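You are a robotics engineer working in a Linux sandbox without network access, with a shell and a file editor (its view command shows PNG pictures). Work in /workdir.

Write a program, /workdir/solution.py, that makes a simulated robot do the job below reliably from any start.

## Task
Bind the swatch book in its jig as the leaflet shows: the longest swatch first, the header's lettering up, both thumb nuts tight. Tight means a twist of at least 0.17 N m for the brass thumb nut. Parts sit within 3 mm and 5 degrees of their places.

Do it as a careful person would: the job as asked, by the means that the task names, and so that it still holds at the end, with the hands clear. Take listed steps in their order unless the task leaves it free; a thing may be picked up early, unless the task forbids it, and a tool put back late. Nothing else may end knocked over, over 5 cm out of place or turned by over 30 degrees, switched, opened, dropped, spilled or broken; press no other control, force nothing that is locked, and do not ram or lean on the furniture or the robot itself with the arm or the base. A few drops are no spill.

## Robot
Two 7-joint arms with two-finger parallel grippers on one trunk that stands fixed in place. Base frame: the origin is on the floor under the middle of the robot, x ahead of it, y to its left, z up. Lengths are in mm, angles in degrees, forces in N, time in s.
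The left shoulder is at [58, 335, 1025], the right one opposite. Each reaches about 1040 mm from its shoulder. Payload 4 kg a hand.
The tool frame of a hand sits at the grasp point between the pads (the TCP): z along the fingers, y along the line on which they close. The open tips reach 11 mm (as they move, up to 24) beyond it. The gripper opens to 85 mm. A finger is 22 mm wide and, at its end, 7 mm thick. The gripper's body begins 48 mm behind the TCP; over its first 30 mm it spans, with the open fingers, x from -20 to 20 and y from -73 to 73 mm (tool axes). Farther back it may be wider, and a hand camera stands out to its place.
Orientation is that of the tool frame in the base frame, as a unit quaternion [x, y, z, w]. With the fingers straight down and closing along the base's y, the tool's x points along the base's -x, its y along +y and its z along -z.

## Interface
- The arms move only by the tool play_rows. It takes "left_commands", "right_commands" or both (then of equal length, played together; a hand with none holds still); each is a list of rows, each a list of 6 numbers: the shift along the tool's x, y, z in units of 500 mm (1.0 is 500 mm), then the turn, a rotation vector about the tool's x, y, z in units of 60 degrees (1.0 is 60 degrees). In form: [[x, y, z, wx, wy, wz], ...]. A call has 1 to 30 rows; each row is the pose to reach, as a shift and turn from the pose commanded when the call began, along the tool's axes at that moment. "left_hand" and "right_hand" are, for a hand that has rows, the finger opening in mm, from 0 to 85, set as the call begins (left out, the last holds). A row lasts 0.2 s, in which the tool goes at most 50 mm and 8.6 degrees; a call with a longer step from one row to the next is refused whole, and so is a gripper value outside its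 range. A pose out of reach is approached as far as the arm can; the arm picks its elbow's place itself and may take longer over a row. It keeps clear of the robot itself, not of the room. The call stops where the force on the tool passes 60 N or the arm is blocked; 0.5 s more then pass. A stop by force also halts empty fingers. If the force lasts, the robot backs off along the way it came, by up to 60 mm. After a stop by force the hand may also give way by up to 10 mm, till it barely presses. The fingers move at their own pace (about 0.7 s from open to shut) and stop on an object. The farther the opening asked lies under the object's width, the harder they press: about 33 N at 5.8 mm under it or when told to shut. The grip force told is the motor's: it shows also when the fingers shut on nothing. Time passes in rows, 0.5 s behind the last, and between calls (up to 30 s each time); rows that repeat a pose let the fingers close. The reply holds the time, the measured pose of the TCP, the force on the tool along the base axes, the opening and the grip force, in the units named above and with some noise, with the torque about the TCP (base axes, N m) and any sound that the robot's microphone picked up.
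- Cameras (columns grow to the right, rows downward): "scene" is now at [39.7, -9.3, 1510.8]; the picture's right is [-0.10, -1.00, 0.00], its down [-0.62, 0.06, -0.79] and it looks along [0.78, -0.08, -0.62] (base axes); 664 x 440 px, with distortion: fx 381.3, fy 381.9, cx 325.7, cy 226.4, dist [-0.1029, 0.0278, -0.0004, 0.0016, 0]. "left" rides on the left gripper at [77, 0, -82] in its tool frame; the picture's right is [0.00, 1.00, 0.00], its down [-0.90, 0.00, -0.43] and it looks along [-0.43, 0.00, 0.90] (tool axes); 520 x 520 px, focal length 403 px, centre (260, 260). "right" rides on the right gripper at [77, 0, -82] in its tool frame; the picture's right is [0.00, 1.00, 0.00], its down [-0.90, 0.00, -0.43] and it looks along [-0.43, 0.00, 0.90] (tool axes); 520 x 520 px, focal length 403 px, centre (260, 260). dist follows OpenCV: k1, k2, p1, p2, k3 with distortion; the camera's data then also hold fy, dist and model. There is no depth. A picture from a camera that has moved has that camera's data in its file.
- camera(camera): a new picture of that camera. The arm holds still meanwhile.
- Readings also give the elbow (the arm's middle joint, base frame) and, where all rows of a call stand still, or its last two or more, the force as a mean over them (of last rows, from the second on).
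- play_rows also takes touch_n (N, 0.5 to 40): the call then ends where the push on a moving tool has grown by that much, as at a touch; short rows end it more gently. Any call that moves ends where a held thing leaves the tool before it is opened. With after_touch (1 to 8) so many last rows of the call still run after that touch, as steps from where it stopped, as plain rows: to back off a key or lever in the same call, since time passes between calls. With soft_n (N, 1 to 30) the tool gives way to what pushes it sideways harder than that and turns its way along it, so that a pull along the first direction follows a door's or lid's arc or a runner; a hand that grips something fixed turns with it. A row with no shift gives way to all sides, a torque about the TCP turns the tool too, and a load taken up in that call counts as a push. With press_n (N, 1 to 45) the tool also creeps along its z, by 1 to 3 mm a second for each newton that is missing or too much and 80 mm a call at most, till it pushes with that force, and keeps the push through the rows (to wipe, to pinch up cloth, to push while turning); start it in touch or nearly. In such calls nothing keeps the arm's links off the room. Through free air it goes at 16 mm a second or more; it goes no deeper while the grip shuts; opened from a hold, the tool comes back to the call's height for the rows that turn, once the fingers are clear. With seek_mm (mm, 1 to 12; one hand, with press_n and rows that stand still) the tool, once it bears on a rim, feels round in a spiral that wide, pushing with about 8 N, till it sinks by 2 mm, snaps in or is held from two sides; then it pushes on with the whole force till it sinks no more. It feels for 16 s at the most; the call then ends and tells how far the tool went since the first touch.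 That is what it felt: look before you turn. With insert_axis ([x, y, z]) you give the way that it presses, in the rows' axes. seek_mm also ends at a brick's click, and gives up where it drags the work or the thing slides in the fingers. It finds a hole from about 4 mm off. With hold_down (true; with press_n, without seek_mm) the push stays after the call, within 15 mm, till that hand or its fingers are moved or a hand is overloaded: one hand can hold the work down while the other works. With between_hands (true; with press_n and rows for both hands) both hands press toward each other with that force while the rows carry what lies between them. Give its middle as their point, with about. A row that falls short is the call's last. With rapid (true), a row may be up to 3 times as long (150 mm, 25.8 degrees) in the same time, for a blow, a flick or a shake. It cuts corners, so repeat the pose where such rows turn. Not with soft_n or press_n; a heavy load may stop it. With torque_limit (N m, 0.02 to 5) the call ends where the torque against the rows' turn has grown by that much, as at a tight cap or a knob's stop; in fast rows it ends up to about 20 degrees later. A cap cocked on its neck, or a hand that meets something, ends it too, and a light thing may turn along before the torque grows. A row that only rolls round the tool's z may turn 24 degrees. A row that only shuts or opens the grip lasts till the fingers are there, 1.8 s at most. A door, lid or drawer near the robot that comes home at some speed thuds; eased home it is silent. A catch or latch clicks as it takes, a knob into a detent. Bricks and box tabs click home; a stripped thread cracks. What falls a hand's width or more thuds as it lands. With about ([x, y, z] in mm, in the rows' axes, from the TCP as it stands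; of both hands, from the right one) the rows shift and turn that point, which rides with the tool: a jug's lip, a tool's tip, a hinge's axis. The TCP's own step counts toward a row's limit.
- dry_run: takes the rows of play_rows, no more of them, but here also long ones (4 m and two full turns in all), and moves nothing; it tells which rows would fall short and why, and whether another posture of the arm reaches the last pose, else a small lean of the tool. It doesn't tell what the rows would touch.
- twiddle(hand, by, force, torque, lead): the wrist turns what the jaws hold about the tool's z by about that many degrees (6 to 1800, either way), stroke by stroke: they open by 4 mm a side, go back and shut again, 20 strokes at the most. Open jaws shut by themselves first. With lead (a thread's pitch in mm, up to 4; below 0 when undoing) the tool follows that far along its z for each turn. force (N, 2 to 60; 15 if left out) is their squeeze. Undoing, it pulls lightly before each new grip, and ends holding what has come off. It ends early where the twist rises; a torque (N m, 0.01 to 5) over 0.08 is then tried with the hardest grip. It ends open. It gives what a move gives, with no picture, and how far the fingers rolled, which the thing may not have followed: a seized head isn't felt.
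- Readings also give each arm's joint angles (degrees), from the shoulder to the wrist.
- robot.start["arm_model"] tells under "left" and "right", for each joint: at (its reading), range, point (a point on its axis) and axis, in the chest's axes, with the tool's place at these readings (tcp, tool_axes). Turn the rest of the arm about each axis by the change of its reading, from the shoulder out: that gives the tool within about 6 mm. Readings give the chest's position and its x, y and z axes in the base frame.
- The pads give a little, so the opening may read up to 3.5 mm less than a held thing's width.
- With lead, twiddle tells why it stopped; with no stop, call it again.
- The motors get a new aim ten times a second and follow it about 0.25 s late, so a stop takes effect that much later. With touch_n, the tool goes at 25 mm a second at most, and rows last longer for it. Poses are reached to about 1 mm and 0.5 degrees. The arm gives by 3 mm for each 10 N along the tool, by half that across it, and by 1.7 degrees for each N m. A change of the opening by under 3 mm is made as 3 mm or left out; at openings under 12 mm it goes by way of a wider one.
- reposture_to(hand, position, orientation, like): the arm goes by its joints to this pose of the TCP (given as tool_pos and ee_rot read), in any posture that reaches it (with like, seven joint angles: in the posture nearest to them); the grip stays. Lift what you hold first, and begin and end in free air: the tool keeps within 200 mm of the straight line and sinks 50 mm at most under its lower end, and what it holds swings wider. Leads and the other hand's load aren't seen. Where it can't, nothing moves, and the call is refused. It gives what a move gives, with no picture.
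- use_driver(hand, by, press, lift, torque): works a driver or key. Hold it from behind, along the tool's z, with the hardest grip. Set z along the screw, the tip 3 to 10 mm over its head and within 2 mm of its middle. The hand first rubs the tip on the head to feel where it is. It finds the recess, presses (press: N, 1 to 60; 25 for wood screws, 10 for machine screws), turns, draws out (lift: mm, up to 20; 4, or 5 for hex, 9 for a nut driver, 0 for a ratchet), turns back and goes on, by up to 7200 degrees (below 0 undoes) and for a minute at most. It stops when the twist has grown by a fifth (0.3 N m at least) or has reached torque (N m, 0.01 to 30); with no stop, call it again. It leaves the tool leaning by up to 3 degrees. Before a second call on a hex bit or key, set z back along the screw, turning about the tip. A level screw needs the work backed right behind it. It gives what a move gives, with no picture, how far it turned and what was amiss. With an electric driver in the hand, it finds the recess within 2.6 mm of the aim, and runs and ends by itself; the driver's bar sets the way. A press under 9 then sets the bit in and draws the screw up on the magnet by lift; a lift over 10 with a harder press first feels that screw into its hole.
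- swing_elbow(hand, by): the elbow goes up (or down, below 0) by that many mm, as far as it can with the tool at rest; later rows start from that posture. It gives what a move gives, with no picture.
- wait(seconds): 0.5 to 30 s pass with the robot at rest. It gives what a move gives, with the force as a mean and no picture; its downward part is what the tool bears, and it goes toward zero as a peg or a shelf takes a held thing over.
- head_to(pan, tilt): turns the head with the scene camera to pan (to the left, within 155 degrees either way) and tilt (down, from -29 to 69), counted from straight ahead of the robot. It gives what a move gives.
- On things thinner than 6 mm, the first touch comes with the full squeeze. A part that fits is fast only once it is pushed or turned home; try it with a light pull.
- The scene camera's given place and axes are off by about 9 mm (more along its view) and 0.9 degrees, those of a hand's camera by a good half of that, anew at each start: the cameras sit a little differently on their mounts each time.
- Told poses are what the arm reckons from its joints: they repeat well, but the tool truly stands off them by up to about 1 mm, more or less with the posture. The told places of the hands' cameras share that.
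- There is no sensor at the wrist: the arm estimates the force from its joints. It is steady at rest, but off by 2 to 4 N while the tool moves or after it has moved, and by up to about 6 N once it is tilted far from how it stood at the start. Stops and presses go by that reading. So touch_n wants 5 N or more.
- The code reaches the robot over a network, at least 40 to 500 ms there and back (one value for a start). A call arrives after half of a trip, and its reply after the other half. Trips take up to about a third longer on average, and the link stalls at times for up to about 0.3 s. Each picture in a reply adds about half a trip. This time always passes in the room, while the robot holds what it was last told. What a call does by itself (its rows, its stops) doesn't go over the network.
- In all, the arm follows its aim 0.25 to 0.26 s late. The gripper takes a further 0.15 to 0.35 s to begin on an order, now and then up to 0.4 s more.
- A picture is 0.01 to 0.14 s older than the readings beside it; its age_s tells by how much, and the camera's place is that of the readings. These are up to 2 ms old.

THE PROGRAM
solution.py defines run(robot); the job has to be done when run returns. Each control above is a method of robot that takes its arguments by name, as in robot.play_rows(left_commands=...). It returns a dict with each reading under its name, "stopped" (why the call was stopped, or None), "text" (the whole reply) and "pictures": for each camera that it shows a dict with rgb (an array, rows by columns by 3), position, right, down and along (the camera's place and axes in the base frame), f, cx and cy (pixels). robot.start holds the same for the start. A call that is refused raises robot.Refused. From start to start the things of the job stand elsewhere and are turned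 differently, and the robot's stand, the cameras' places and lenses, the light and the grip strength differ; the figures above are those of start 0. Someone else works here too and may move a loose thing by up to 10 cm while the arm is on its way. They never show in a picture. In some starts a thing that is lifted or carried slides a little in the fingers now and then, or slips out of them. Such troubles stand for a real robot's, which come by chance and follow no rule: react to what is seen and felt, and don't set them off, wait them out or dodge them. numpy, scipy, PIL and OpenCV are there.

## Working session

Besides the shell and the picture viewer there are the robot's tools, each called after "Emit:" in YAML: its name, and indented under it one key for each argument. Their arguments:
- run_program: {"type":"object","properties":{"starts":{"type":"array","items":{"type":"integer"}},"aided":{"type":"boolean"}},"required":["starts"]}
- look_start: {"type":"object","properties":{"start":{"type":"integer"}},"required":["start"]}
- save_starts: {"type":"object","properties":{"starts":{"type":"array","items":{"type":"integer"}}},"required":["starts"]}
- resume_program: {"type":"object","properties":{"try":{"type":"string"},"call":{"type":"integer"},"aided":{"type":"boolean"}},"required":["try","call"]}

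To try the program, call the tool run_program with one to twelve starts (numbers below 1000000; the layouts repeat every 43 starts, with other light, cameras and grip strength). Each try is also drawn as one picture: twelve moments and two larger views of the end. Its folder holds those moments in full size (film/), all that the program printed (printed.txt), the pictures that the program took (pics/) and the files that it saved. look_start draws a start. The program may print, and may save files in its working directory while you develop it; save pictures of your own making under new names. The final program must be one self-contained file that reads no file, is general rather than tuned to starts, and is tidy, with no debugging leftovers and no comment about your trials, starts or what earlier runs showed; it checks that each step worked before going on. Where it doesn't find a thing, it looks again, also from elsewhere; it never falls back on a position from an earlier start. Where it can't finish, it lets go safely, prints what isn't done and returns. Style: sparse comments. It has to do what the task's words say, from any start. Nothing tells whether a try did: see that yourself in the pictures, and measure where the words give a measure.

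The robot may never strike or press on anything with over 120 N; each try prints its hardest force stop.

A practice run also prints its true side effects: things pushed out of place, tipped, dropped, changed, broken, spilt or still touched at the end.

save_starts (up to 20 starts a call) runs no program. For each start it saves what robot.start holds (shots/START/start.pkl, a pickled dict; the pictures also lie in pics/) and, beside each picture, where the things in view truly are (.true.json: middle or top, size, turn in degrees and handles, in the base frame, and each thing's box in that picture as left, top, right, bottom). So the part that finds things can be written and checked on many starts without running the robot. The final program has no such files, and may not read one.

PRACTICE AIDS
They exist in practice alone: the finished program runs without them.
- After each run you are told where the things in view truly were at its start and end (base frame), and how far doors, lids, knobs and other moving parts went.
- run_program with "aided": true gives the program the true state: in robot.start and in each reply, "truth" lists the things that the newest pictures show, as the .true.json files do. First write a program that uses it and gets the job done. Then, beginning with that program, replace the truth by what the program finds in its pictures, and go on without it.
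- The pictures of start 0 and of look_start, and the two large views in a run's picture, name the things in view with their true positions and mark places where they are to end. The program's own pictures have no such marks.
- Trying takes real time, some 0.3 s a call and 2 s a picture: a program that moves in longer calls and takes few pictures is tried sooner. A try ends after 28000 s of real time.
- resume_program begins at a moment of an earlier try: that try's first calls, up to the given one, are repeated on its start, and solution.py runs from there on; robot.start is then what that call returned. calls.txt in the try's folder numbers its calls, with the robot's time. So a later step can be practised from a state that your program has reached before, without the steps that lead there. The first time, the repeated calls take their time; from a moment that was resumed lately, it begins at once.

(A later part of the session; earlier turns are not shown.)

```bash
cd /workdir; ls; wc -l src/*.py; cat src/d_arm.py
```

```text
__pycache__
dev
pics
runs
shots
solution.py
src
src_016
src_025
start0
   72 src/a_geom.py
  283 src/b_vision.py
  200 src/c_find.py
  266 src/d_arm.py
   96 src/d_wrench.py
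  229 src/e_job.py
  174 src/f_plates.py
  254 src/g_nuts.py
   36 src/h_run.py
 1610 total

# ---------------------------------------------------------------- the arms

UPPER_ARM, FOREARM, WRIST, REACH = 420.0, 314.0, 309.5, 728.0
LEAST_BEND = 12.0


def attitude(heading, pitch=0.0, roll=0.0):
    """The camera's side faces the heading; with a pitch above 0 the fingers point that way too."""
    return Rot.from_euler('ZXY', [heading, 180 + roll, pitch], degrees=True).as_matrix()


def angles(R, near):
    heading, roll, pitch = Rot.from_matrix(R * [1, -1, -1]).as_euler('ZXY', degrees=True)
    return np.array([near + wrap(heading - near), -pitch, roll])


def pinch(point, heading, pitch, width, depth, back=0.0):
    """The tool's pose with this point between the pads, their lowest corners so much deeper, drawn back so far."""
    lean = np.radians(abs(pitch))
    inset = depth / (np.sin(lean) + np.cos(lean))
    R = attitude(heading, pitch)
    across = (inset - 11) * np.clip(pitch / 10, -1, 1)
    deep = (depth - (11 - abs(across)) * np.sin(lean)) / np.cos(lean)
    return frame(point - back * np.sign(pitch) * toward(heading) - R @ [across, 0, tip_reach(width) - deep], R)


@functools.lru_cache(maxsize=None)
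def hand_points(width):
    z, y = tip_reach(width), width / 2
    half = np.vstack([grid(span(11, 5.5), (y, y + 7), z - np.array([0, 5, 10, 18, 28, 38])),
                      grid((-8, 8), (y + 13,), (z - 12, z - 25)), grid((-14, 14), (y + 22,), (z - 38,)),
                      grid((-20, 20), (50, 73), (-35, -48, -78)), grid((-20, 0, 20), (0, 12, 25), (-48,)),
                      grid((-45, 45), (0, 30), (-90, -140, -200)), grid((60, 97), (0, 25), (-65, -100))])
    return np.vstack([half, half * [1, -1, 1]])


def distance(P, T, half, corner=0.0):
    """From points to a box with rounded upright corners."""
    q = abs((P - T[:3, 3]) @ T[:3, :3]) - half
    side = q[:, :2] + corner
    d = np.stack([np.linalg.norm(np.maximum(side, 0), axis=1) + np.minimum(side.max(1), 0) - corner, q[:, 2]], 1)
    return np.min(np.linalg.norm(np.maximum(d, 0), axis=1) + np.minimum(d.max(1), 0))


class Arm:
    def __init__(self, robot, side):
        self.robot, self.side, self.last = robot, side, robot.start
        self.sign = 1 if side == 'left' else -1
        self.shoulder = np.array(robot.start['chest position']) + [60, 330 * self.sign, 0]
        self.park = frame([500, 600 * self.sign, 1030], attitude(30 * self.sign))
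        self.eye = inv(self.tool) @ View(robot.start['pictures'][side]).cam
        self.held = self.taken_at = None
        self.floor = 900.0
        self.ground = None
        self.resync(self.azimuth(self.tool[:3, 3]) - self.sign * self.read('joint angles')[6])

    def read(self, name):
        return self.last[f'{self.side}_{name}']

    @property
    def tool(self):
        return frame(self.read('tool_pos'), Rot.from_quat(self.read('ee_rot')).as_matrix())

    @property
    def aim(self):
        return frame(self.state[:3], attitude(*self.state[3:]))

    def azimuth(self, p):
        return bearing(p - self.shoulder)

    def state_of(self, T):
        return np.r_[T[:3, 3], angles(T[:3, :3], self.azimuth(T[:3, 3]))]

    def resync(self, heading=None):
        """Takes the measured pose for the commanded one, with the hand wound about as far as the heading says."""
        T = self.tool
        self.state = np.r_[T[:3, 3], angles(T[:3, :3], self.state[3] if heading is None else heading)]

    def stretch(self, T):
        return np.linalg.norm(apply(T, -WRIST * UP) - self.shoulder)

    def bend(self, T):
        """How far the hand is bent down from the forearm, with the elbow up. Near 0 the wrist may turn over."""
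        wrist, far = apply(T, -WRIST * UP) - self.shoulder, np.clip(self.stretch(T), 200, REACH)
        slope = np.arccos((FOREARM ** 2 + far ** 2 - UPPER_ARM ** 2) / (2 * FOREARM * far)) - np.arcsin(unit(wrist)[2])
        return -np.degrees(np.arcsin(T[:3, 2] @ (np.sin(slope) * toward(bearing(wrist)) + np.cos(slope) * UP)))

    def strain(self, T):
        return max(self.stretch(T) - 700, 0) / 45 + max(LEAST_BEND - self.bend(T), 0) / 8

    def overreach(self, wrist):
        """How much too far from the shoulder the wrist is on the level; below 0, how much too near."""
        rise = wrist[2] - self.shoulder[2]
        near = max(110 + np.sqrt(max(FOREARM ** 2 - (406 - rise) ** 2, 0)), 280)
        out = gap(wrist, self.shoulder)
        return out - min(max(out, near), np.sqrt(max(REACH ** 2 - rise ** 2, 0)))

    def reaches(self, T, lift=60.0):
        wrist = T[:3, 3] - WRIST * T[:3, 2]
        wound = wrap(bearing(T[:3, 0] - T[:3, 2] * T[2, 0] / min(T[2, 2], -0.1)) - self.azimuth(wrist))
        return abs(wound) < 150 and wrist[0] > 230 and not self.overreach(wrist) and not self.overreach(wrist + lift * UP)

    def line(self, a, b, step=45.0, turn=8.0):
        n = max(1, int(np.ceil(max(np.linalg.norm(b[:3] - a[:3]) / step, np.linalg.norm(b[3:] - a[3:]) / turn))))
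        return [a + (b - a) * k / n for k in range(1, n + 1)]

    def within_reach(self, state):
        wrist = state[:3] - WRIST * attitude(*state[3:])[:, 2]
        over = self.overreach(wrist)
        return state - np.r_[toward(self.azimuth(wrist)) * (over - np.clip(over, -2, 2)), 0, 0, 0]

    def rows(self, states):
        back = inv(self.aim)
        steps = [back @ frame(s[:3], attitude(*s[3:])) for s in states]
        return {f'{self.side}_commands': [[*T[:3, 3] / 500, *Rot.from_matrix(T[:3, :3]).as_rotvec(degrees=True) / 60]
                                          for T in steps]}

    def play(self, states, opening=None, free=True, **options):
        """Plays the rows; True if they ran to their end. Only a touch that was asked for may end them early."""
        if opening is not None:
            options[f'{self.side}_hand'] = float(opening)
        for i in range(0, len(states), 30):
            part = states[i:i + 30]
            self.last = self.robot.play_rows(**self.rows(part), **options)
            stopped = self.last['stopped'] or ('out of reach' in self.last['text'] and 'a pose was out of reach')
            if stopped:
                note('stop', self.side, [l for l in self.last['text'].split('\n') if 'stop' in l or 'reach' in l])  #D
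                self.resync()
            else:
                self.state = part[-1]
                if free:
                    self.state = (self.state + np.r_[self.tool[:3, 3], angles(self.tool[:3, :3], self.state[3])]) / 2
            if self.held and not self.holds():
                raise Trouble('it slipped out of the fingers')
            if stopped and 'touch_n' not in options:
                raise Trouble(stopped)
            if stopped:
                return False
        return True

    def holds(self):
        if self.held and self.read('width') < self.held - 4.5:
            self.held = None
        return self.held is not None

    def move(self, T, step=45.0, turn=8.0, **options):
        return self.play(self.line(self.state, self.state_of(T), step, turn), **options)

    def kept_bent(self, state):
        while abs(state[4]) > 2 and self.bend(frame(state[:3], attitude(*state[3:]))) < LEAST_BEND:
            state = state + [0, 0, 6, 0, -2 * np.sign(state[4]), 0]
        return state

    def route(self, a, b):
        """Up to the safe height, across, and down."""
        start, end = (s + np.r_[0, 0, max(self.floor - s[2], 0), 0, 0, 0] for s in (a, b))
        return [a, start, *(self.kept_bent(s) for s in [start] + self.line(start, end, 200.0, 30.0)), end, b]

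    def untangle(self):
        """Takes a wrist that has turned over back to its usual side: through straight, then half round the forearm."""
        note('untangle', self.side, self.read('joint angles'), self.bend(self.tool))  #D
        here, high = self.state, self.state + [0, 0, max(self.floor + 100 - self.state[2], 1), 0, 0, 0]
        self.play(self.path([here, high]))
        wrist, fingers = apply(self.aim, -WRIST * UP), self.aim[:3, 2]
        forearm = unit(wrist - self.read('elbow'))
        hinge = unit(np.cross(forearm, fingers))
        inward = np.cross(forearm, hinge) * np.sign(hinge @ (self.shoulder - wrist))
        straight = Rot.from_rotvec(-hinge * np.arccos(forearm @ fingers)).as_matrix() @ self.aim[:3, :3]
        stops = [self.state]
        for a in np.radians(range(0, 181, 15)):
            R = Rot.from_rotvec(20 * (np.sin(a) * inward - np.cos(a) * hinge), degrees=True).as_matrix() @ straight
            stops.append(np.r_[wrist + WRIST * R[:, 2], angles(R, stops[-1][3])])
        self.play(self.path(stops + [high, here], 25.0))
        note('untangled', self.read('joint angles'), vec(inv(self.aim) @ self.tool))  #D

    def keep_posture(self):
        if self.bend(self.tool) > LEAST_BEND - 3:
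            if self.read('joint angles')[5] < 0 and self.state[2] > self.floor - 20:
                self.untangle()
            self.raise_elbow()

    def raise_elbow(self):
        """The elbow drifts round the line from shoulder to wrist; this swings it back to the top."""
        axis = unit(apply(self.tool, -WRIST * UP) - self.shoulder)
        out, up = (v - axis * (v @ axis) for v in (self.read('elbow') - self.shoulder, UP))
        rise = (unit(up) * np.linalg.norm(out) - out)[2]
        if unit(out) @ unit(up) < 0.9 and rise > 8:
            note('swing', self.side, np.degrees(np.arccos(unit(out) @ unit(up))), rise, self.read('joint angles'))  #D
            self.last = self.robot.swing_elbow(hand=self.side, by=float(rise))
            note('swung', self.read('elbow'), self.read('joint angles'), vec(inv(self.aim) @ self.tool), self.last['text'].split('\n')[-1])  #D
            self.resync()

    def path(self, stops, step=45.0):
        """Rows through these states, bent so as to stay in reach."""
        bent = [self.within_reach(s) for a, b in zip(stops, stops[1:]) if np.linalg.norm(b - a) > 0.01
                for s in self.line(a, b, 0.85 * step, 7.5) + [b]] or stops[-1:]
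        return [s for a, b in zip(stops[:1] + bent, bent) for s in self.line(a, b, step)]

    def travel(self, T, opening=None):
        self.keep_posture()
        stops = self.route(self.state, self.state_of(T))
        legs = [stops[:3], stops[2:]] if stops[2][2] > stops[1][2] else [stops]
        for states in map(self.path, legs):
            for part in np.array_split(states, len(states) // 16 + 1):
                self.play(self.line(self.state, part[0]) + list(part[1:]), opening)
                self.keep_posture()

    def could_visit(self, poses):
        states = [self.state]
        for T in poses:
            states += self.route(states[-1], self.state_of(T))[1:]
        dense = [self.within_reach(s) for a, b in zip(states, states[1:]) if np.linalg.norm(b - a) > 0.01
                 for s in self.line(a, b, 300.0, 45.0)]
        try:
            reply = self.robot.dry_run(**self.rows(dense[:30]))
        except self.robot.Refused:
            return True
        note('dry', reply['text'][:400])  #D
        return 'short by' not in reply['text']

    def place_exactly(self, T):
        self.move(T, 15.0, 4.0)
        for _ in range(4):
            self.rest()
            if gap(self.tool[:3, 3], T[:3, 3]) < 0.25:
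                break
            self.move(T)

    def rest(self, seconds=0.5):
        self.last = self.robot.wait(seconds=seconds)

    def set_fingers(self, opening):
        self.play([self.state], opening, free=False)

    def picture(self):
        v = View(self.robot.camera(camera=self.side)['pictures'][self.side])
        v.cam, v.arm = self.tool @ self.eye, self
        return v.without([apply(self.tool, hull) for hull in finger_hulls(self.read('width'))])

    def calibrate(self):
        """Finds the camera's place on the hand from the look of the fingers."""
        shots = []
        for opening in (25, 85):
            self.set_fingers(opening)
            self.rest()
            shots.append((View(self.robot.camera(camera=self.side)['pictures'][self.side]), self.read('width')))
        eye = find_camera(shots, self.eye)
        if eye is not None:
            self.eye = eye
        return eye is not None

    def viewpoint(self, target, far, heading=None, pitch=25):
        """A pose in reach from which the camera looks at the target, or None."""
        straight = self.azimuth(target)
        heading = straight if heading is None else heading
        ray = unit(self.eye[:3, :3] @ [0, -0.08, 1])
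        choices = itertools.product(range(-15, 61, 5), (0, 0.25, 0.5, 0.75, 1))
        for lean, share in sorted(choices, key=lambda c: abs(c[0] - pitch) + 30 * c[1]):
            R = attitude(heading + share * wrap(straight - heading), lean)
            back = max(far, (self.floor + (R @ self.eye[:3, 3])[2] - target[2]) / -(R @ ray)[2])
            T = frame(target - R @ (ray * back + self.eye[:3, 3]), R)
            if self.reaches(T, 0) and self.bend(T) > LEAST_BEND:
                return T
        return None
```

```bash
cd /workdir; cat src/d_wrench.py; cat src/e_job.py
```

```text
# ---------------------------------------------------------------- turning a nut

NUT_SIZE, NUT_OPENING, NUT_FORCE, NUT_EFFORT = 25, 38, 40.0, 95.0
THREAD_TURNS, TIGHT, FADING_SHARE = 6, 0.17, 0.43


class Wrench:
    """An arm at a nut on its post. It keeps the nut in the middle of the pads; at their edge it would squeeze out."""

    def __init__(self, arm, seat, pitch, half):
        self.arm, self.seat, self.pitch, self.half = arm, seat.copy(), pitch, half
        self.mid = arm.azimuth(seat)
        self.to_go, self.squeeze, self.effort, self.twists = 360 * THREAD_TURNS, 12.0, 0.0, []

    @property
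    def centre(self):
        return self.seat + self.to_go / 360 * UP

    def pose(self, turn, lift=0.0):
        return pinch(self.centre + lift * UP, self.mid + turn, self.pitch, NUT_SIZE, 7, 5)

    def in_reach(self):
        poses = [self.pose(turn, -THREAD_TURNS) for turn in (-self.half, 0, self.half)]
        return all(self.arm.reaches(T, 35) and self.arm.bend(T) > LEAST_BEND for T in poses)

    def arc(self, end, step):
        start = self.arm.state[3] - self.mid
        return [self.arm.state_of(self.pose(turn)) for turn in np.linspace(start, end, int(abs(end - start) / step) + 2)[1:]]

    def descend(self):
        self.arm.move(self.pose(0, 30), opening=NUT_OPENING)
        self.arm.move(self.pose(0), 6.0)

    def rise(self):
        self.arm.play(self.arc(0, 8))
        self.arm.move(self.pose(0, 30), 10.0, opening=60)

    def take_hold(self, turn):
        self.arm.play(self.arc(turn, 16), rapid=True)
        self.arm.set_fingers(NUT_SIZE - self.squeeze)
        if abs(self.arm.read('width') - NUT_SIZE) > 3:
            raise Trouble('the fingers missed the nut')
        self.squeeze *= NUT_FORCE / max(self.arm.read('finger_force'), NUT_FORCE)

    def stroke(self):
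        sweep = min(2 * self.half, self.to_go or 360)
        self.take_hold(self.half)
        self.to_go = max(self.to_go - sweep, 0)
        self.arm.play(self.arc(self.half - sweep, 8), free=False)
        self.arm.set_fingers(NUT_OPENING)

    def resists(self):
        """Feels the twist in small steps. The torque reading is far off, but the twist in it fades at rest."""
        self.take_hold(30)
        self.arm.play(self.arc(15, 2), free=False)
        fades = []
        for state in self.arc(-30, 3.1):
            self.arm.play([state], free=False)
            moment = self.arm.read('moment')[2]
            self.arm.rest(2.5)
            fades.append(moment - self.arm.read('moment')[2])
        twist = np.mean(fades) / FADING_SHARE
        note('twist', self.squeeze, self.arm.read('width'), twist, self.arm.read('finger_force'))  #D
        self.arm.set_fingers(NUT_OPENING)
        if twist > TIGHT / 2:
            self.twists.append(twist)
        return twist > TIGHT / 2

    def turn_home(self):
        while self.to_go:
            self.stroke()
        for _ in range(14):
            if self.resists():
                return
            self.stroke()
        raise Trouble('the nut turns freely')

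    def tighten(self):
        """The nut creeps tighter while the pads slip slowly on it; a weak grip needs longer."""
        while self.effort < NUT_EFFORT:
            self.take_hold(30)
            self.effort += max(self.arm.read('finger_force'), 10)
            self.arm.play(self.arc(-30, 0.51), free=False)
            self.arm.set_fingers(NUT_OPENING)

    def slide(self, seen, place):
        """Draws the book by its nut from where that is seen toward this place."""
        self.seat[:2] = seen[:2]
        self.descend()
        self.take_hold(0)
        start = self.arm.state
        self.arm.move(frame([*(place - seen)[:2], 0]) @ self.arm.aim, 0.5, free=False, touch_n=9)
        self.seat[:2] += (self.arm.state - start)[:2]
        self.arm.set_fingers(NUT_OPENING)
        self.rise()

# ---------------------------------------------------------------- the job

PLATE_OPENING, SQUEEZE = 68, 7.0


class Job:
    def __init__(self, robot):
        self.robot = robot
        self.left, self.right = self.arms = [Arm(robot, 'left'), Arm(robot, 'right')]
        self.calibrated = set()
        self.board = self.book = self.origin = None
        self.views = []
        self.loose, self.risers, self.nuts = {}, None, []
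        self.stack, self.capped, self.wrenches, self.lifted = [], [], {}, set()
        self.stale = True

    # ------------------------------------------------------------ looking

    def use(self, arm):
        """Parks the other arm."""
        other = self.left if arm is self.right else self.right
        if gap(other.state, other.park[:3, 3]) > 20:
            other.travel(other.park)
        return arm

    def look(self, target, far, arm=None, **how):
        for arm in [arm] if arm else sorted(self.arms, key=lambda a: gap(a.shoulder, target)):
            T = arm.viewpoint(target, far, **how)
            if T is not None:
                self.use(arm).travel(T, 85)
                if arm not in self.calibrated and arm.calibrate():
                    self.calibrated.add(arm)
                return [arm.picture()] if arm in self.calibrated else []
        return []

    def sight_board(self):
        for arm in self.arms:
            arm.travel(arm.park)
        shifts = grid(span(300, 12), span(480, 12), [0])
        for head in (None, (0, 45), (25, 45), (-25, 45)):
            if head:
                self.robot.head_to(pan=head[0], tilt=head[1])
            v = View(self.robot.camera(camera='scene')['pictures']['scene'])
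            T, score = max((find_patch([v], BOARD, level([700, 0, z], 90), shifts, span(20, 10), 16)
                            for z in range(650, 900, 50)), key=lambda found: found[1])
            if score > 0.6:
                return T
        raise Trouble('the jig is not to be seen')

    def sweep(self, board, places):
        """Pictures from above of these places on the jig, one arm after the other."""
        targets = sorted(apply(board, [[*p, 0] for p in places]), key=lambda t: -round(t[1] / 80))
        return [v for t in targets for v in self.look(t, 310, heading=0)]

    def survey(self, wide=False):
        board = self.sight_board() if self.board is None else self.board
        if self.board is None:
            for arm in self.arms:
                arm.floor = board[2, 3] + 150
        places = [(along, across) for along in (285, 95, -95, -285) for across in (0, 150)]
        if wide:
            places += [(along, across) for along in (380, 190, 0, -190, -380) for across in (-110, 75, 280)]
            places += [(along, across) for along in (470, -470) for across in (-20, 150)]
        self.views = views = self.sweep(board, places)
        if self.board is None:
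            board = find_board(views, board)
            self.book = None if board is None else find_back(views, board)
            if self.book is None:
                raise Trouble('the jig with the back in it was not made out')
            for arm in self.arms:
                arm.floor = board[2, 3] + 100
            self.inspect_book(deep=3)
            self.origin = self.book
            self.board = board = raised(board, self.book[2, 3] - BACK.thick - board[2, 3])
        P = apply(board, grid(span(330, 10), span(140, 10), [0]))
        for arm in self.arms:
            seen = [v.colour(P)[v.sees(P)] for v in views if v.arm is arm]
            if seen:
                arm.ground = np.median(np.vstack(seen), 0)
        self.loose = find_plates(views, board, [p for p in PLATES if p not in self.stack])
        if self.risers is None:
            self.risers = [bar for p, T in self.loose.items() for bar in p.risers(T)]
        self.nuts = []
        for v in views:
            for place in self.brass_in(v):
                if all(gap(place, T[:3, 3]) > 18 for T in self.nuts):
                    self.nuts.append(frame(place))
        self.stale = False
        note('survey', vec(board), vec(self.book), {p.length: vec(T) for p, T in self.loose.items()}, [T[:3, 3] for T in self.nuts])  #D

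    def find_posts(self, views, within=4, deep=0):
        """Updates the book's pose, which has a little play in the jig."""
        def edges(eye):
            return post_edges(eye, self.height)

        T = snap(views, edges, self.book, grid(span(within, within / 8), span(within, within / 8), span(deep, 1)))
        T = fit(each(views, edges), T, [2, 2, deep + 0.01, 0.01, 0.01, 1], (5, 3, 2, 1.5))
        quality = min(support(views, lambda eye: post_edges(eye, self.height, [c]), T) for c in HOLES)
        note('posts', vec(inv(self.book) @ T), T[2, 3], quality, v=views[-1], draw=[(T, edges)])  #D
        if quality > 0.45:
            self.book = T
        return quality > 0.45

    def inspect_book(self, deep=0):
        targets = apply(self.book, [[0, -30, 30], [0, 40, 30]])
        views = self.look(targets[0], 170)
        if views:
            views += self.look(targets[1], 170, views[0].arm)
        if not (views and any(self.find_posts(views, within, deep) for within in (4, 16))):
            raise Trouble('the posts were not made out')

    def brass_in(self, v):
        """Places of loose nuts in this view."""
        hulls = [h for i in self.capped for z in (9, 16) for h in nut_hulls(self.book @ frame(HOLES[i] + (self.height + z) * UP))]
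        hulls += [p.hull(T) for p, T in self.loose.items()]
        places = []
        for p in find_brass(v.without(hulls), v.arm.ground, self.board[2, 3] + 8):
            ray = (v.on_plane(v.project(p), self.board[2, 3] + z) for z in range(60, -4, -1))
            places.append(next((q for q in ray if q[2] < self.ground_under(q) + 10.5), p))
        return [p for p in places if np.all(abs(apply(inv(self.board), p)[:2]) < [520, 400])]

    def ground_under(self, p):
        boxes = [BOARD.box(self.board)] + self.layers()
        tops = [T[2, 3] + half[2] for T, half in boxes if np.all(abs(apply(inv(T), p))[:2] < half[:2] + 3)]
        return max(tops, default=self.board[2, 3] - BOARD.thick)

    def find(self, present):
        """Looks over the bench, and again more widely, till present() holds."""
        if self.stale or not present():
            self.survey()
        if not present():
            self.survey(wide=True)
        if not present():
            raise Trouble('it is not to be seen')

    # ------------------------------------------------------------ room for the hand

    @property
    def height(self):
        return sum(p.thick for p in self.stack)

    def layers(self):
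        tops = np.cumsum([0] + [p.thick for p in self.stack])
        return [p.box(raised(self.book, z)) for p, z in zip([BACK] + self.stack, tops)]

    def obstacles(self, skip=None):
        boxes = self.layers() + self.risers
        boxes += [(BACK.box(self.book)[0] @ frame([x, y, 0]), np.array([*half, 4])) for x, y, half in STOPS]
        boxes += [(self.book @ frame(c + POST_HEIGHT / 2 * UP), np.array([3, 3, POST_HEIGHT / 2]), 3) for c in HOLES]
        boxes += [(self.book @ frame(HOLES[i] + (self.height + 10) * UP), np.array([12.5, 12.5, 10]), 12.5) for i in self.capped]
        boxes += [p.box(T) for p, T in self.loose.items() if p is not skip]
        boxes += [(T @ frame(-UP), np.array([14, 14, 9]), 14) for T in self.nuts if T is not skip]
        return boxes

    def room(self, tool, opening, size, boxes):
        """How near the hand comes to things as it shuts; below 0 if it meets the bench or the jig."""
        P = apply(tool, np.vstack([hand_points(opening), hand_points(size)]))
        P = P[P[:, 2] < self.board[2, 3] + 85]
        if not len(P):
            return 50.0
        if P[:, 2].min() < self.board[2, 3] - BOARD.thick - 0.8 or distance(P, *BOARD.box(raised(self.board, -0.8), 10)) < 0:
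            return -1.0
        return min(distance(P, *box) for box in boxes)

    def free_spots(self, half):
        """Places on the bench before the jig that the pictures show to be bare so far round."""
        for wide in (False, True):
            if wide:
                self.survey(wide=True)
            spots = []
            for across, along in itertools.product((205, 235, 265), span(240, 40)):
                T = self.board @ frame([along, across + half[1], -BOARD.thick])
                P = apply(T, grid(span(half[0] + 20, 4), span(half[1] + 20, 4), [0]))
                bare, seen = np.ones(len(P), bool), np.zeros(len(P), bool)
                for v in self.views:
                    d, shown = v.colour(P) - v.arm.ground, v.sees(P)
                    bare &= ~shown | (d[:, 0] - d[:, 2] < -0.3)
                    seen |= shown
                if seen.mean() > 0.95 and bare.mean() > 0.998:
                    spots.append(T)
            if spots:
                return spots
        raise Trouble('there is no bare place to set it down')

    def first_feasible(self, plans, poses):
        for plan in sorted(plans, key=lambda plan: plan[0])[:40:3]:
            if self.use(plan[1]).could_visit(poses(plan)):
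                return plan[1:]
        return None

    # ------------------------------------------------------------ taking and leaving

    def take(self, arm, tool, opening, size):
        arm.move(raised(tool, 16), 20.0, opening=opening)
        arm.move(tool, 3.0, touch_n=9)
        if arm.tool[2, 3] - tool[2, 3] > 3:
            raise Trouble('the fingers met something')
        arm.set_fingers(size - SQUEEZE)
        if not size - 3.5 < arm.read('width') < size + 3:
            raise Trouble('the fingers did not get it')
        arm.held, arm.taken_at = size, tool
        arm.move(raised(arm.aim, 12), 4.0)
        arm.move(raised(arm.aim, max(arm.floor - 15 - arm.state[2], 10)), 20.0)

    def let_go(self, arm, opening, lift=60):
        arm.held = None
        arm.set_fingers(opening)
        arm.move(raised(arm.aim, 12), 6.0)
        arm.play(arm.path([arm.state, arm.state + [0, 0, lift - 12, 0, 0, 0]], 28.0))

    def set_down(self, arm, tool, opening):
        arm.travel(raised(tool, 30))
        arm.move(tool, 3.0, touch_n=7)
        self.let_go(arm, opening)

    def recover(self):
        """Puts back whatever is in the fingers and lifts the hands clear."""
        self.stale = True
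        for arm in self.arms:
            arm.rest()
            arm.resync()
            if arm.holds():
                arm.move(raised(arm.aim, max(arm.floor - arm.state[2], 1)), 6.0)
                arm.travel(raised(arm.taken_at, 120))
                arm.move(raised(arm.taken_at, 1), 4.0, touch_n=7)
            if arm.held or arm.state[2] < arm.floor - 5:
                self.let_go(arm, min(85, arm.read('width') + 12), max(arm.floor - arm.state[2], 20))
```

```bash
cd /workdir; cat src/f_plates.py src/g_nuts.py src/h_run.py
```

```text
    # ------------------------------------------------------------ swatches and header

    def plate_plans(self, plate, goals, ways=(0,), limit=125):
        """Grips that reach the plate and a goal, as (cost, arm, grip in the plate's frame, the plate's pose, goal)."""
        boxes = self.obstacles(plate)
        T = self.loose[plate]
        poses = [T, T @ level((0, 0, 0), 180)] if plate is HEADER else [T]
        plans = []
        for T, way, s, pitch in itertools.product(poses, ways, range(25, min(plate.length - 14, limit), 10), range(0, 61, 5)):
            for under in (5, 3, 1, -0.8):
                grip = pinch(np.array([plate.head - s, 0, 0]), way, pitch, plate.width, plate.thick + under)
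                options = [(arm, G) for arm in self.arms if arm.reaches(T @ grip) for G in goals if arm.reaches(G @ grip)]
                room = self.room(T @ grip, PLATE_OPENING, plate.width, boxes) if options else 0
                if room > 1.5 and (under < 0 or self.room(raised(T @ grip, -2), PLATE_OPENING, plate.width, boxes) > 0):
                    cost = ((s - 33 - plate.length / 4) / 40) ** 2 + ((pitch - 30) / 20) ** 2 + 10 / room - under / 4
                    for arm, G in options:
                        effort = arm.strain(T @ grip) + arm.strain(G @ grip) + tilt(G) / 4 - 4 * G[:3, 0] @ T[:3, 0]
                        plans.append((cost + effort, arm, grip, T, G))
                    break
        return plans

    def choose(self, plans):
        return self.first_feasible(plans, lambda plan: [pose @ plan[2] for pose in plan[3:]])

    def seat(self, plate):
        return raised(self.book, self.height + plate.thick)

    def approaches(self, plate):
        """The plate on the posts; their play allows a slight roll, which lets an arm reach farther."""
        rolls = np.degrees(0.42 / plate.thick) * np.array([0, -0.5, 0.5, -1, 1])
        return [raised(self.book, self.height) @ nudge([0, 0, 0, roll, 0, 0]) @ level(plate.thick * UP, turn)
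                for roll in rolls for turn in ((0, 180) if plate is HEADER else (0,))]

    def take_plate(self, plate, arm, grip, T):
        self.use(arm).travel(raised(T @ grip, 70), 85)
        v = arm.picture()
        now = refit_plate([v], plate, snap([v], plate.rough, T, grid(span(6, 1), span(6, 1), [0])))
        note('hover', plate.name, vec(inv(T) @ now), support([v], plate.edges, now), v=v, draw=[(now, plate.edges)])  #D
        if support([v], plate.rough, now) < 0.55 or gap(now[:3, 3], T[:3, 3]) > 8:
            raise Trouble('it is no longer where it was')
        if plate is HEADER and support([v], plate.marks, now) < 0.4:
            raise Trouble('its lettering is not up')
        self.take(arm, now @ grip, PLATE_OPENING, plate.width)
        del self.loose[plate]

    def plate_in_hand(self, arm, plate, hold):
        """The plate's pose in the tool frame, given the last known one, and the view that shows it."""
        def quality(T):
            return support([v], plate.edges, T)

        arm.rest()
        v = arm.picture()
        known = arm.tool @ hold
        tries = [fit_plate([v], plate, known, [3, 1, 2, 0.5, 2, 2], reach) for reach in (2, 12)]
        if max(map(quality, tries)) < 0.86:
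            pivot = frame(apply(arm.tool, [0, 0, 14]), known[:3, :3])
            for swing in span(24, 3):
                start = pivot @ nudge([0, 0, 0, 0, swing, 0]) @ inv(pivot) @ known
                start = snap([v], plate.edges, start, grid(span(12, 1), [0], span(8, 2)) @ start[:3, :3].T)
                tries.append(fit_plate([v], plate, start, [3, 1, 3, 1, 4, 2], 3))
        T = max(tries, key=lambda T: quality(T) - tilt(inv(known) @ T) / 200)
        note('hand', plate.name, vec(inv(known) @ T), quality(T), support([v], plate.marks, T), v=v, draw=[(T, plate.edges)])  #D
        if quality(T) < 0.5:
            raise Trouble('it is not made out in the fingers')
        return inv(arm.tool) @ T, v

    def thread_on(self, plate, arm, hold, goal):
        """Brings the holes over the posts and lowers the plate till the finger tips are just above the stack."""
        def tool_for(z, shift=(0, 0, 0)):
            return frame(shift) @ raised(self.book, z + plate.thick) @ turned @ inv(hold)

        turned = inv(self.seat(plate)) @ goal
        for attempt in range(5):
            side = self.book[:3, 1] * np.sign(self.book[:3, 1] @ (arm.shoulder - self.book[:3, 3]))
            ahead = (self.book @ turned)[:3, 0]
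            lead = apply(inv(hold), [0, 0, 20])[0] - HOLES[1, 0]
            shift = side * (44 + 4 * attempt) - ahead * max(lead + 35, 10)
            if attempt == 0:
                arm.travel(tool_for(POST_HEIGHT + 16, shift))
            else:
                arm.move(tool_for(POST_HEIGHT + 16, shift), 20.0, 4.0)
            hold, v = self.plate_in_hand(arm, plate, hold)
            if not self.find_posts([v.without([plate.hull(arm.tool @ hold)], 4)], within=4 + 2 * attempt):
                continue
            arm.move(tool_for(POST_HEIGHT + 12), 15.0, 4.0)
            hold, _ = self.plate_in_hand(arm, plate, hold)
            arm.place_exactly(tool_for(POST_HEIGHT + 3))
            note('over', vec(inv(tool_for(POST_HEIGHT + 3)) @ arm.tool), arm.read('contact_force'))  #D
            arm.move(tool_for(POST_HEIGHT - 8), 1.5, free=False, touch_n=7)
            hold, _ = self.plate_in_hand(arm, plate, hold)
            holes = apply(inv(self.book) @ arm.tool @ hold, HOLES - plate.thick * UP)
            note('entered', holes, arm.read('contact_force'))  #D
            if holes[:, 2].max() < POST_HEIGHT - 3.5:
                tips = apply(inv(self.book) @ arm.tool, hand_points(plate.width))[:, 2].min()
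                end = raised(arm.aim, self.height + 1.5 - min(tips, holes[:, 2].min()))
                arm.move(end, 4.0, free=False, touch_n=10)
                note('lowered', vec(inv(end) @ arm.tool), arm.read('contact_force'))  #D
                return
            arm.move(raised(arm.aim, POST_HEIGHT + 16 - holes[:, 2].min()), 5.0)
        raise Trouble('the holes did not go over the posts')

    def is_seated(self, plate, views):
        G = self.seat(plate)
        T = max((fit_plate(views, plate, G @ frame(s), [1, 1, 1.5, 0.3, 0.5, 0.5], 2)
                 for s in grid(span(2, 1), span(2, 1), [0])), key=lambda T: support(views, plate.edges, T))
        off = inv(G) @ T
        note('seated', plate.name, vec(off), support(views, plate.edges, T), support(views, plate.marks, T), v=views[0], draw=[(T, plate.edges)])  #D
        return (support(views, plate.edges, T) > 0.6 and gap(off[:3, 3], (0, 0)) < 5 and abs(off[2, 3]) < 3.5
                and tilt(T) < 2)

    def press_home(self, plate):
        """Pushes a plate that hangs on the posts down, with a finger on each side of them."""
        tools = [self.seat(plate) @ pinch(0 * UP, way, pitch, 30, -1) for way in (0, 180) for pitch in range(20, 51, 5)]
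        plans = [(k, arm, tool) for k, tool in enumerate(tools) for arm in self.arms if arm.reaches(tool)]
        for arm, tool in filter(None, [self.first_feasible(plans, lambda plan: plan[2:])]):
            arm.travel(raised(tool, 60), 30)
            arm.move(tool, 4.0, touch_n=10)
            arm.move(raised(tool, 60), 10.0)

    def shift_plate(self, plate):
        """Sets the plate down on the bench where a hand can take it well."""
        start = self.loose[plate]
        spots = [raised(T, plate.thick) @ frame([plate.length / 2 - plate.head, 0, 0])
                 for T in self.free_spots((plate.length / 2, plate.width / 2 + 15))]
        goals = [G for G in spots if gap(G[:3, 3], start[:3, 3]) > 30]
        for G in sorted(goals, key=lambda G: abs(G[1, 3] - self.book[1, 3] + 60) + 2 * (self.book[0, 3] - G[0, 3]))[:12]:
            plan = self.choose(self.plate_plans(plate, [G], (0, 180), plate.length))
            if plan:
                arm, grip, T, G = plan
                self.take_plate(plate, arm, grip, T)
                self.set_down(arm, raised(G, 2) @ grip, PLATE_OPENING)
                self.loose[plate] = G
                return
        raise Trouble('it is out of reach')

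    def lay(self, plate):
        if self.stale:
            self.survey()
        if plate not in self.lifted or not self.lies_on_posts(plate):
            self.carry_to_book(plate)
        self.loose.pop(plate, None)
        self.stack.append(plate)

    def lies_on_posts(self, plate):
        """For a plate that has left the fingers: whether it is in its place, if need be after a push."""
        if plate in self.loose and gap(self.loose[plate][:3, 3], self.book[:3, 3]) > 4:
            return False
        self.inspect_book()
        for push in (False, True):
            if push:
                self.press_home(plate)
            views = self.look(apply(self.book, [(plate.head + plate.tail) / 2, 0, self.height]), 240)
            if views and self.is_seated(plate, views) and contrast(views, self.seat(plate), plate.sides[2]) > 0.05:
                return True
        return False

    def carry_to_book(self, plate):
        self.find(lambda: plate in self.loose)
        plan = self.choose(self.plate_plans(plate, self.approaches(plate)))
        if not plan:
            self.shift_plate(plate)
            plan = self.choose(self.plate_plans(plate, self.approaches(plate)))
        if not plan:
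            raise Trouble('it is out of reach')
        arm, grip, T, G = plan
        note('plan', plate.name, arm.side, vec(grip)[:3], angles(grip[:3, :3], 0), tilt(G), arm.bend(T @ grip))  #D
        self.take_plate(plate, arm, grip, T)
        self.lifted.add(plate)
        self.thread_on(plate, arm, inv(grip), G)
        self.let_go(arm, PLATE_OPENING, 70)
        arm.rest()
        if not self.is_seated(plate, [arm.picture()]):
            raise Trouble('it does not lie flat on the stack')

    # ------------------------------------------------------------ thumb nuts

    def inspect_nut(self, known):
        """Looks at a nut from two sides and gives its pose, or None if there is none."""
        place = known[:3, 3]
        self.nuts = [n for n in self.nuts if n is not known]
        views = self.look(place, 185)
        if not views:
            return None
        arm = views[0].arm
        place = min([p for p in self.brass_in(views[0]) if gap(p, place) < 20] or [place], key=lambda p: gap(p, place))
        views += self.look(place, 185, arm, heading=arm.azimuth(place) - 50 * arm.sign, pitch=0)
        T, score = find_nut(views, [arm.ground] * len(views), place)
        note('nut', T is not None and (T[:3, 3], tilt(T)), score, v=views[-1], draw=[(T, nut_edges)])  #D
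        if score < 0.35 or any(gap(T[:3, 3], self.post_top(i)) < 10 for i in self.capped):
            return None
        self.nuts.append(frame(T[:3, 3]) if tilt(T) < 9 else T)
        return self.nuts[-1]

    def next_nut(self, near):
        """The pose of a loose nut; looks over the bench, and again more widely, if none is known."""
        for round_ in range(3):
            if round_ or self.stale:
                self.survey(wide=round_ == 2)
            for known in sorted(self.nuts, key=lambda n: gap(n[:3, 3], near)):
                T = self.inspect_nut(known)
                if T is not None:
                    return T
        raise Trouble('no nut is to be seen')

    def nut_grips(self, T):
        """Grips across the disc, as (cost, arm, tool pose, opening)."""
        boxes = self.obstacles(T)
        way = bearing(T[:3, 2])
        headings = range(-180, 180, 10) if tilt(T) < 9 or tilt(T) > 171 else (way, way + 180)
        grips = []
        for opening, depths, backs in ((NUT_OPENING, (8.5, 7, 5.5, 4), [0]), (31, (7, 4, 1.5, -1), (0, 3, 6))):
            for heading, pitch in itertools.product(headings, range(-25, 61, 5)):
                arms = [arm for arm in self.arms if arm.reaches(pinch(T[:3, 3], heading, pitch, NUT_SIZE, 4))]
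                for depth, back in itertools.product(depths, backs) if arms else ():
                    tool = pinch(T[:3, 3], heading, pitch, NUT_SIZE, depth, back)
                    room = self.room(raised(tool, -1.5), opening, NUT_SIZE, boxes) if depth - back / 2 >= -1 else 0
                    if room > 0.5:
                        cost = 6 / room + max(7 - depth, 0) + back / 2 + (max(-pitch, 0) / 10) ** 2 + 2 * (opening < NUT_OPENING)
                        grips += [(cost + (wrap(heading - arm.azimuth(T[:3, 3])) / 100) ** 2 + arm.strain(tool), arm, tool, opening)
                                  for arm in arms]
                        break
            if sum(cost < 3 for cost, *_ in grips) > 60:
                break
        return grips

    def nut_goal(self, arm, hold, place, leans):
        """The tool's pose that stands the held nut upright at this place, or as near it as leans allow, and what tilt is left."""
        axis = hold[:3, 2]
        wanted = np.degrees(np.arctan2(axis[0], -axis[2]))
        pitch = np.clip(wanted, *leans)
        for turn in (0, -20, 20, -40, 40, -60, 60, -90, 90, -120, 120):
            R = attitude(arm.azimuth(place) + turn, pitch)
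            tool = frame(place - R @ hold[:3, 3], R)
            if arm.reaches(tool) and arm.bend(tool) > LEAST_BEND:
                return tool, abs(wanted - pitch)
        return None, 180

    def take_nut(self, T, arm, tool, opening):
        """Takes the nut after a last look, and gives its pose in the tool frame."""
        self.use(arm).travel(raised(tool, 60), 60)
        v = arm.picture()
        now = snap([v], nut_edges, T, grid(span(5, 0.7), span(5, 0.7), [0]))
        now = fit([(v, nut_edges)], now, [2, 2, 0.7, 0.01, 0.01, 0.01], (5, 3, 2))
        note('nut hover', now[:3, 3] - T[:3, 3], nut_score([v], [arm.ground], now), v=v, draw=[(now, nut_edges)])  #D
        if nut_score([v], [arm.ground], now) < 0.25:
            raise Trouble('it is no longer where it was')
        self.take(arm, now @ inv(T) @ tool, opening, NUT_SIZE)
        self.nuts = [n for n in self.nuts if n is not T]
        return inv(tool) @ T

    def nut_in_hand(self, arm, hold, swings=(0, -10, 10, -20, 20, -30, 30)):
        """The nut's pose in the tool frame; it can only slide along the pads and swing between them."""
        arm.rest()
        v = arm.picture()
        axis = unit(hold[:3, 2] * [1, 0, 1])
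        hold = frame(hold[:3, 3] * [1, 0, 1], np.array([np.cross([0, 1, 0], axis), [0, 1, 0], axis]).T)
        tries = []
        for swing in swings:
            T = arm.tool @ hold @ nudge([0, 0, 0, 0, swing, 0])
            T = snap([v], nut_edges, T, grid(span(7, 0.7), [0], span(6, 1.5)) @ T[:3, :3].T)
            T = fit([(v, nut_edges)], T, [2, 0.2, 2, 0.2, 4 if len(swings) > 1 else 0.01, 0.01], (6, 4, 3, 2, 1.5))
            tries.append((support([v], nut_edges, T) - abs(swing) / 300, T))
            if tries[0][0] > 0.82:
                break
        quality, T = max(tries, key=lambda t: t[0])
        note('nut hand', vec(inv(arm.tool @ hold) @ T), quality, v=v, draw=[(T, nut_edges)])  #D
        if quality < 0.4:
            raise Trouble('the nut is not made out in the fingers')
        return inv(arm.tool) @ T, v

    def post_top(self, i):
        return apply(self.book, HOLES[i] + POST_HEIGHT * UP)

    def stand_up(self, T, grips):
        """Turns the nut toward upright and sets it down on a bare place of the bench."""
        spots = [apply(S, 13 * UP) for S in self.free_spots((25, 25))]
        for spot in sorted(spots, key=lambda p: gap(p, T[:3, 3]) + abs(p[1]))[:12:3]:
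            plans = []
            for cost, arm, tool, opening in grips:
                goal, left = self.nut_goal(arm, inv(tool) @ T, spot, (-25, 60))
                if left < 22 or tilt(T) > 135 and abs(left - 90) < 15:
                    plans.append((cost + min(left, abs(left - 90)) / 5, arm, opening, tool, goal))
            plan = self.first_feasible(plans, lambda plan: plan[3:])
            if plan:
                arm, opening, tool, goal = plan
                note('stand up', arm.side, arm.state_of(tool), arm.state_of(goal), opening)  #D
                hold = self.take_nut(T, arm, tool, opening)
                low = min(np.vstack([apply(goal, hand_points(NUT_SIZE))] + nut_hulls(goal @ hold))[:, 2])
                self.set_down(arm, raised(goal, self.ground_under(spot) + 1.0 - low), NUT_OPENING)
                self.nuts.append(frame(spot))
                return
        raise Trouble('the nut cannot be taken where it lies')

    def fetch_nut(self, i):
        """Takes a nut so that the camera will look down its bore; gives the arm and the nut's pose in the tool frame."""
        for _ in range(5):
            T = self.next_nut(self.post_top(i))
            for k in range(2):
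                if gap(T[:3, 3], self.post_top(k)) < 4 and T[2, 3] < self.post_top(k)[2] + 6:
                    self.capped.append(k)
                    raise Trouble('a nut has fallen onto a post')
            grips, plans = self.nut_grips(T), []
            for cost, arm, tool, opening in grips:
                goal, left = self.nut_goal(arm, inv(tool) @ T, self.post_top(i) + 4 * UP, (20, 50))
                if left < 1 and cost < 9:
                    plans.append((cost + ((angles(goal[:3, :3], 0)[1] - 35) / 8) ** 2, arm, opening, tool, goal))
            plan = self.first_feasible(plans, lambda plan: plan[3:])
            if plan:
                arm, opening, tool, goal = plan
                note('nut plan', arm.side, arm.state_of(tool), arm.state_of(goal), opening)  #D
                return arm, self.take_nut(T, arm, tool, opening)
            self.stand_up(T, grips)
        raise Trouble('no nut could be taken')

    def feel_onto_post(self, arm, tool):
        """From this pose, with the nut's bore about on the post's tip: True once the nut has slid on."""
        def lower(T):
            arm.move(T, 1.0, free=False)
            arm.rest()
            return arm.tool[2, 3]

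        # Set down off centre first, where it cannot enter, the nut tells at what height it bears on the tip.
        aside = frame(2.7 * tool[:3, 1]) @ tool
        arm.place_exactly(raised(aside, 3.5))
        bearing_z = lower(raised(aside, -3))
        while bearing_z - arm.state[2] < 1.5:
            if arm.state[2] < tool[2, 3] - 8:
                return False
            bearing_z = lower(raised(arm.aim, -2))
        tool = raised(tool, bearing_z - tool[2, 3])
        arm.move(frame(2.7 * tool[:3, 1]) @ raised(tool, 2.5), 2.0)
        arm.place_exactly(raised(tool, 2))
        note('nut over', arm.tool[:3, 3] - tool[:3, 3], arm.state[3:])  #D
        for radius in (0, 0.9, 1.4, 1.9, 2.4):
            if radius:
                arm.play([arm.state_of(frame(radius * toward(a)) @ raised(tool, -2.5)) for a in range(0, 361, 30)], free=False)
            sunk = bearing_z - lower(raised(tool, -2.5))
            note('feel', radius, sunk)  #D
            if sunk > 1.3:
                break
        sunk = bearing_z - lower(raised(tool, -5))
        note('nut down', sunk, arm.read('contact_force'))  #D
        return sunk > 2

    def start_nut(self, i):
        """Sets a nut on this post."""
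        def tool_for(z, shift=(0, 0, 0)):
            tool, left = self.nut_goal(arm, hold, self.post_top(i) + (z + 9) * UP, (5, 58))
            if left > 3:
                raise Trouble('the nut has turned in the fingers')
            return frame(shift) @ tool

        arm, hold = self.fetch_nut(i)
        for attempt in range(5):
            views = []
            for side in (-40, 40):
                back = -toward(angles(tool_for(0)[:3, :3], 0)[0] + side / (1 + attempt % 2)) * 38
                arm.move(tool_for(12, back), 15.0, 4.0) if attempt or views else arm.travel(tool_for(12, back))
                hold, v = self.nut_in_hand(arm, hold)
                views.append(v.without(nut_hulls(arm.tool @ hold), 4))
            tip = find_tip(views, self.post_top(i), 5 + 2 * attempt)
            if tip is None:
                continue
            note('post', tip - self.post_top(i), tip)  #D
            self.book = frame(tip - self.post_top(i)) @ self.book
            arm.move(tool_for(7), 15.0, 4.0)
            slid = inv(hold) @ self.nut_in_hand(arm, hold, [0])[0]
            if gap(slid[:3, 3], (0, 0)) > 0.6:
                continue
            if self.feel_onto_post(arm, tool_for(0)):
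                self.let_go(arm, NUT_OPENING, 30)
                self.capped.append(i)
                return
            arm.move(tool_for(12), 4.0)
        raise Trouble('the nut did not go onto the post')

    def wrench_for(self, i):
        """The arm and lean for the longest strokes round this post."""
        seat = apply(self.book, HOLES[i] + (self.height + 9) * UP)
        choices = [Wrench(arm, seat, pitch, half)
                   for arm, pitch, half in itertools.product(self.arms, (15, 20, 25, 30, 35), (30, 40, 50, 60, 70))]
        choices = [wrench for wrench in choices if wrench.in_reach()]
        if not choices:
            raise Trouble('the post is out of reach')
        return min(choices, key=lambda w: w.pitch + 3 * max(w.pitch - 25, 0) - w.half + gap(w.arm.shoulder, seat) / 20)

    def nut_on_post(self, i):
        """The middle of the nut on this post, as seen from above."""
        arm = self.wrenches[i].arm
        arm.rest()
        v = arm.picture()
        for within in (4, 14):
            T = snap([v], nut_edges, frame(self.wrenches[i].centre), grid(span(within, within / 9), span(within, within / 9), span(6, 1.5)))
            T = fit([(v, nut_edges)], T, [2, 2, 3, 0.01, 0.01, 0.01], (5, 3, 2, 1.5))
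            note('nut on post', apply(inv(self.book), T[:3, 3]) - HOLES[i], support([v], nut_edges, T), nut_score([v], [arm.ground], T), v=v, draw=[(T, nut_edges)])  #D
            if support([v], nut_edges, T) > 0.6 and nut_score([v], [arm.ground], T) > 0.25:
                return T[:3, 3]
        if not self.wrenches[i].twists:
            self.capped.remove(i)
        raise Trouble('the nut is not seen on its post')

    def settle_book(self, i):
        """The strokes drag the book about in its jig; this slides it back, and checks that book and nut lie low."""
        wrench, home = self.wrenches[i], apply(self.origin, HOLES[i])
        seen, too_high = self.nut_on_post(i), wrench.seat[2] + 3.5
        if 1 < gap(seen, home) < 4 or seen[2] > too_high:
            note('slide', (home - seen)[:2])  #D
            wrench.slide(seen, home)
            seen = self.nut_on_post(i)
        if seen[2] > too_high:
            raise Trouble('the nut stands too high')

    def tighten(self, i):
        """Runs the nut down and turns on till the pads slip on it."""
        if i not in self.capped:
            self.wrenches.pop(i, None)
            self.start_nut(i)
        wrench = self.wrenches.setdefault(i, self.wrench_for(i))
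        note('strokes', wrench.arm.side, wrench.pitch, wrench.half)  #D
        self.use(wrench.arm).travel(wrench.pose(0, 30), 60)
        wrench.seat[:2] = self.nut_on_post(i)[:2]
        wrench.descend()
        wrench.turn_home()
        wrench.tighten()
        wrench.turn_home()
        wrench.rise()
        self.settle_book(i)

    # ------------------------------------------------------------ all steps

    def manage(self, step, tries=9):
        """Gives None once the step is done, else the last trouble."""
        for _ in range(tries):
            try:
                return step()
            except (Trouble, self.robot.Refused) as error:
                trouble = error
                note('TROUBLE', error)  #D
            self.calm()
        return trouble

    def calm(self):
        for _ in range(3):
            try:
                return self.recover()
            except (Trouble, self.robot.Refused):
                continue


def run(robot):
    job = Job(robot)
    steps = [(f'lay the {plate.name}', functools.partial(job.lay, plate)) for plate in PLATES]
    steps += [(f'tighten the {which} nut', functools.partial(job.tighten, i)) for i, which in enumerate(('outer', 'inner'))]
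    for k, (_, step) in enumerate(steps):
        trouble = job.manage(step)
        if trouble:
            print('Not done:', ', '.join(name for name, _ in steps[k:]), f'({trouble}).')
            break
    else:
        twists = [np.mean(wrench.twists) for wrench in job.wrenches.values()]
        print('The swatch book is bound; the nuts hold against about {:.2f} and {:.2f} N m.'.format(*twists))
        if min(twists) < TIGHT:
            print(f'The fingers slip too soon to confirm {TIGHT} N m by feel.')
    job.manage(lambda: [arm.travel(arm.park) for arm in job.arms] and None, 2)
```

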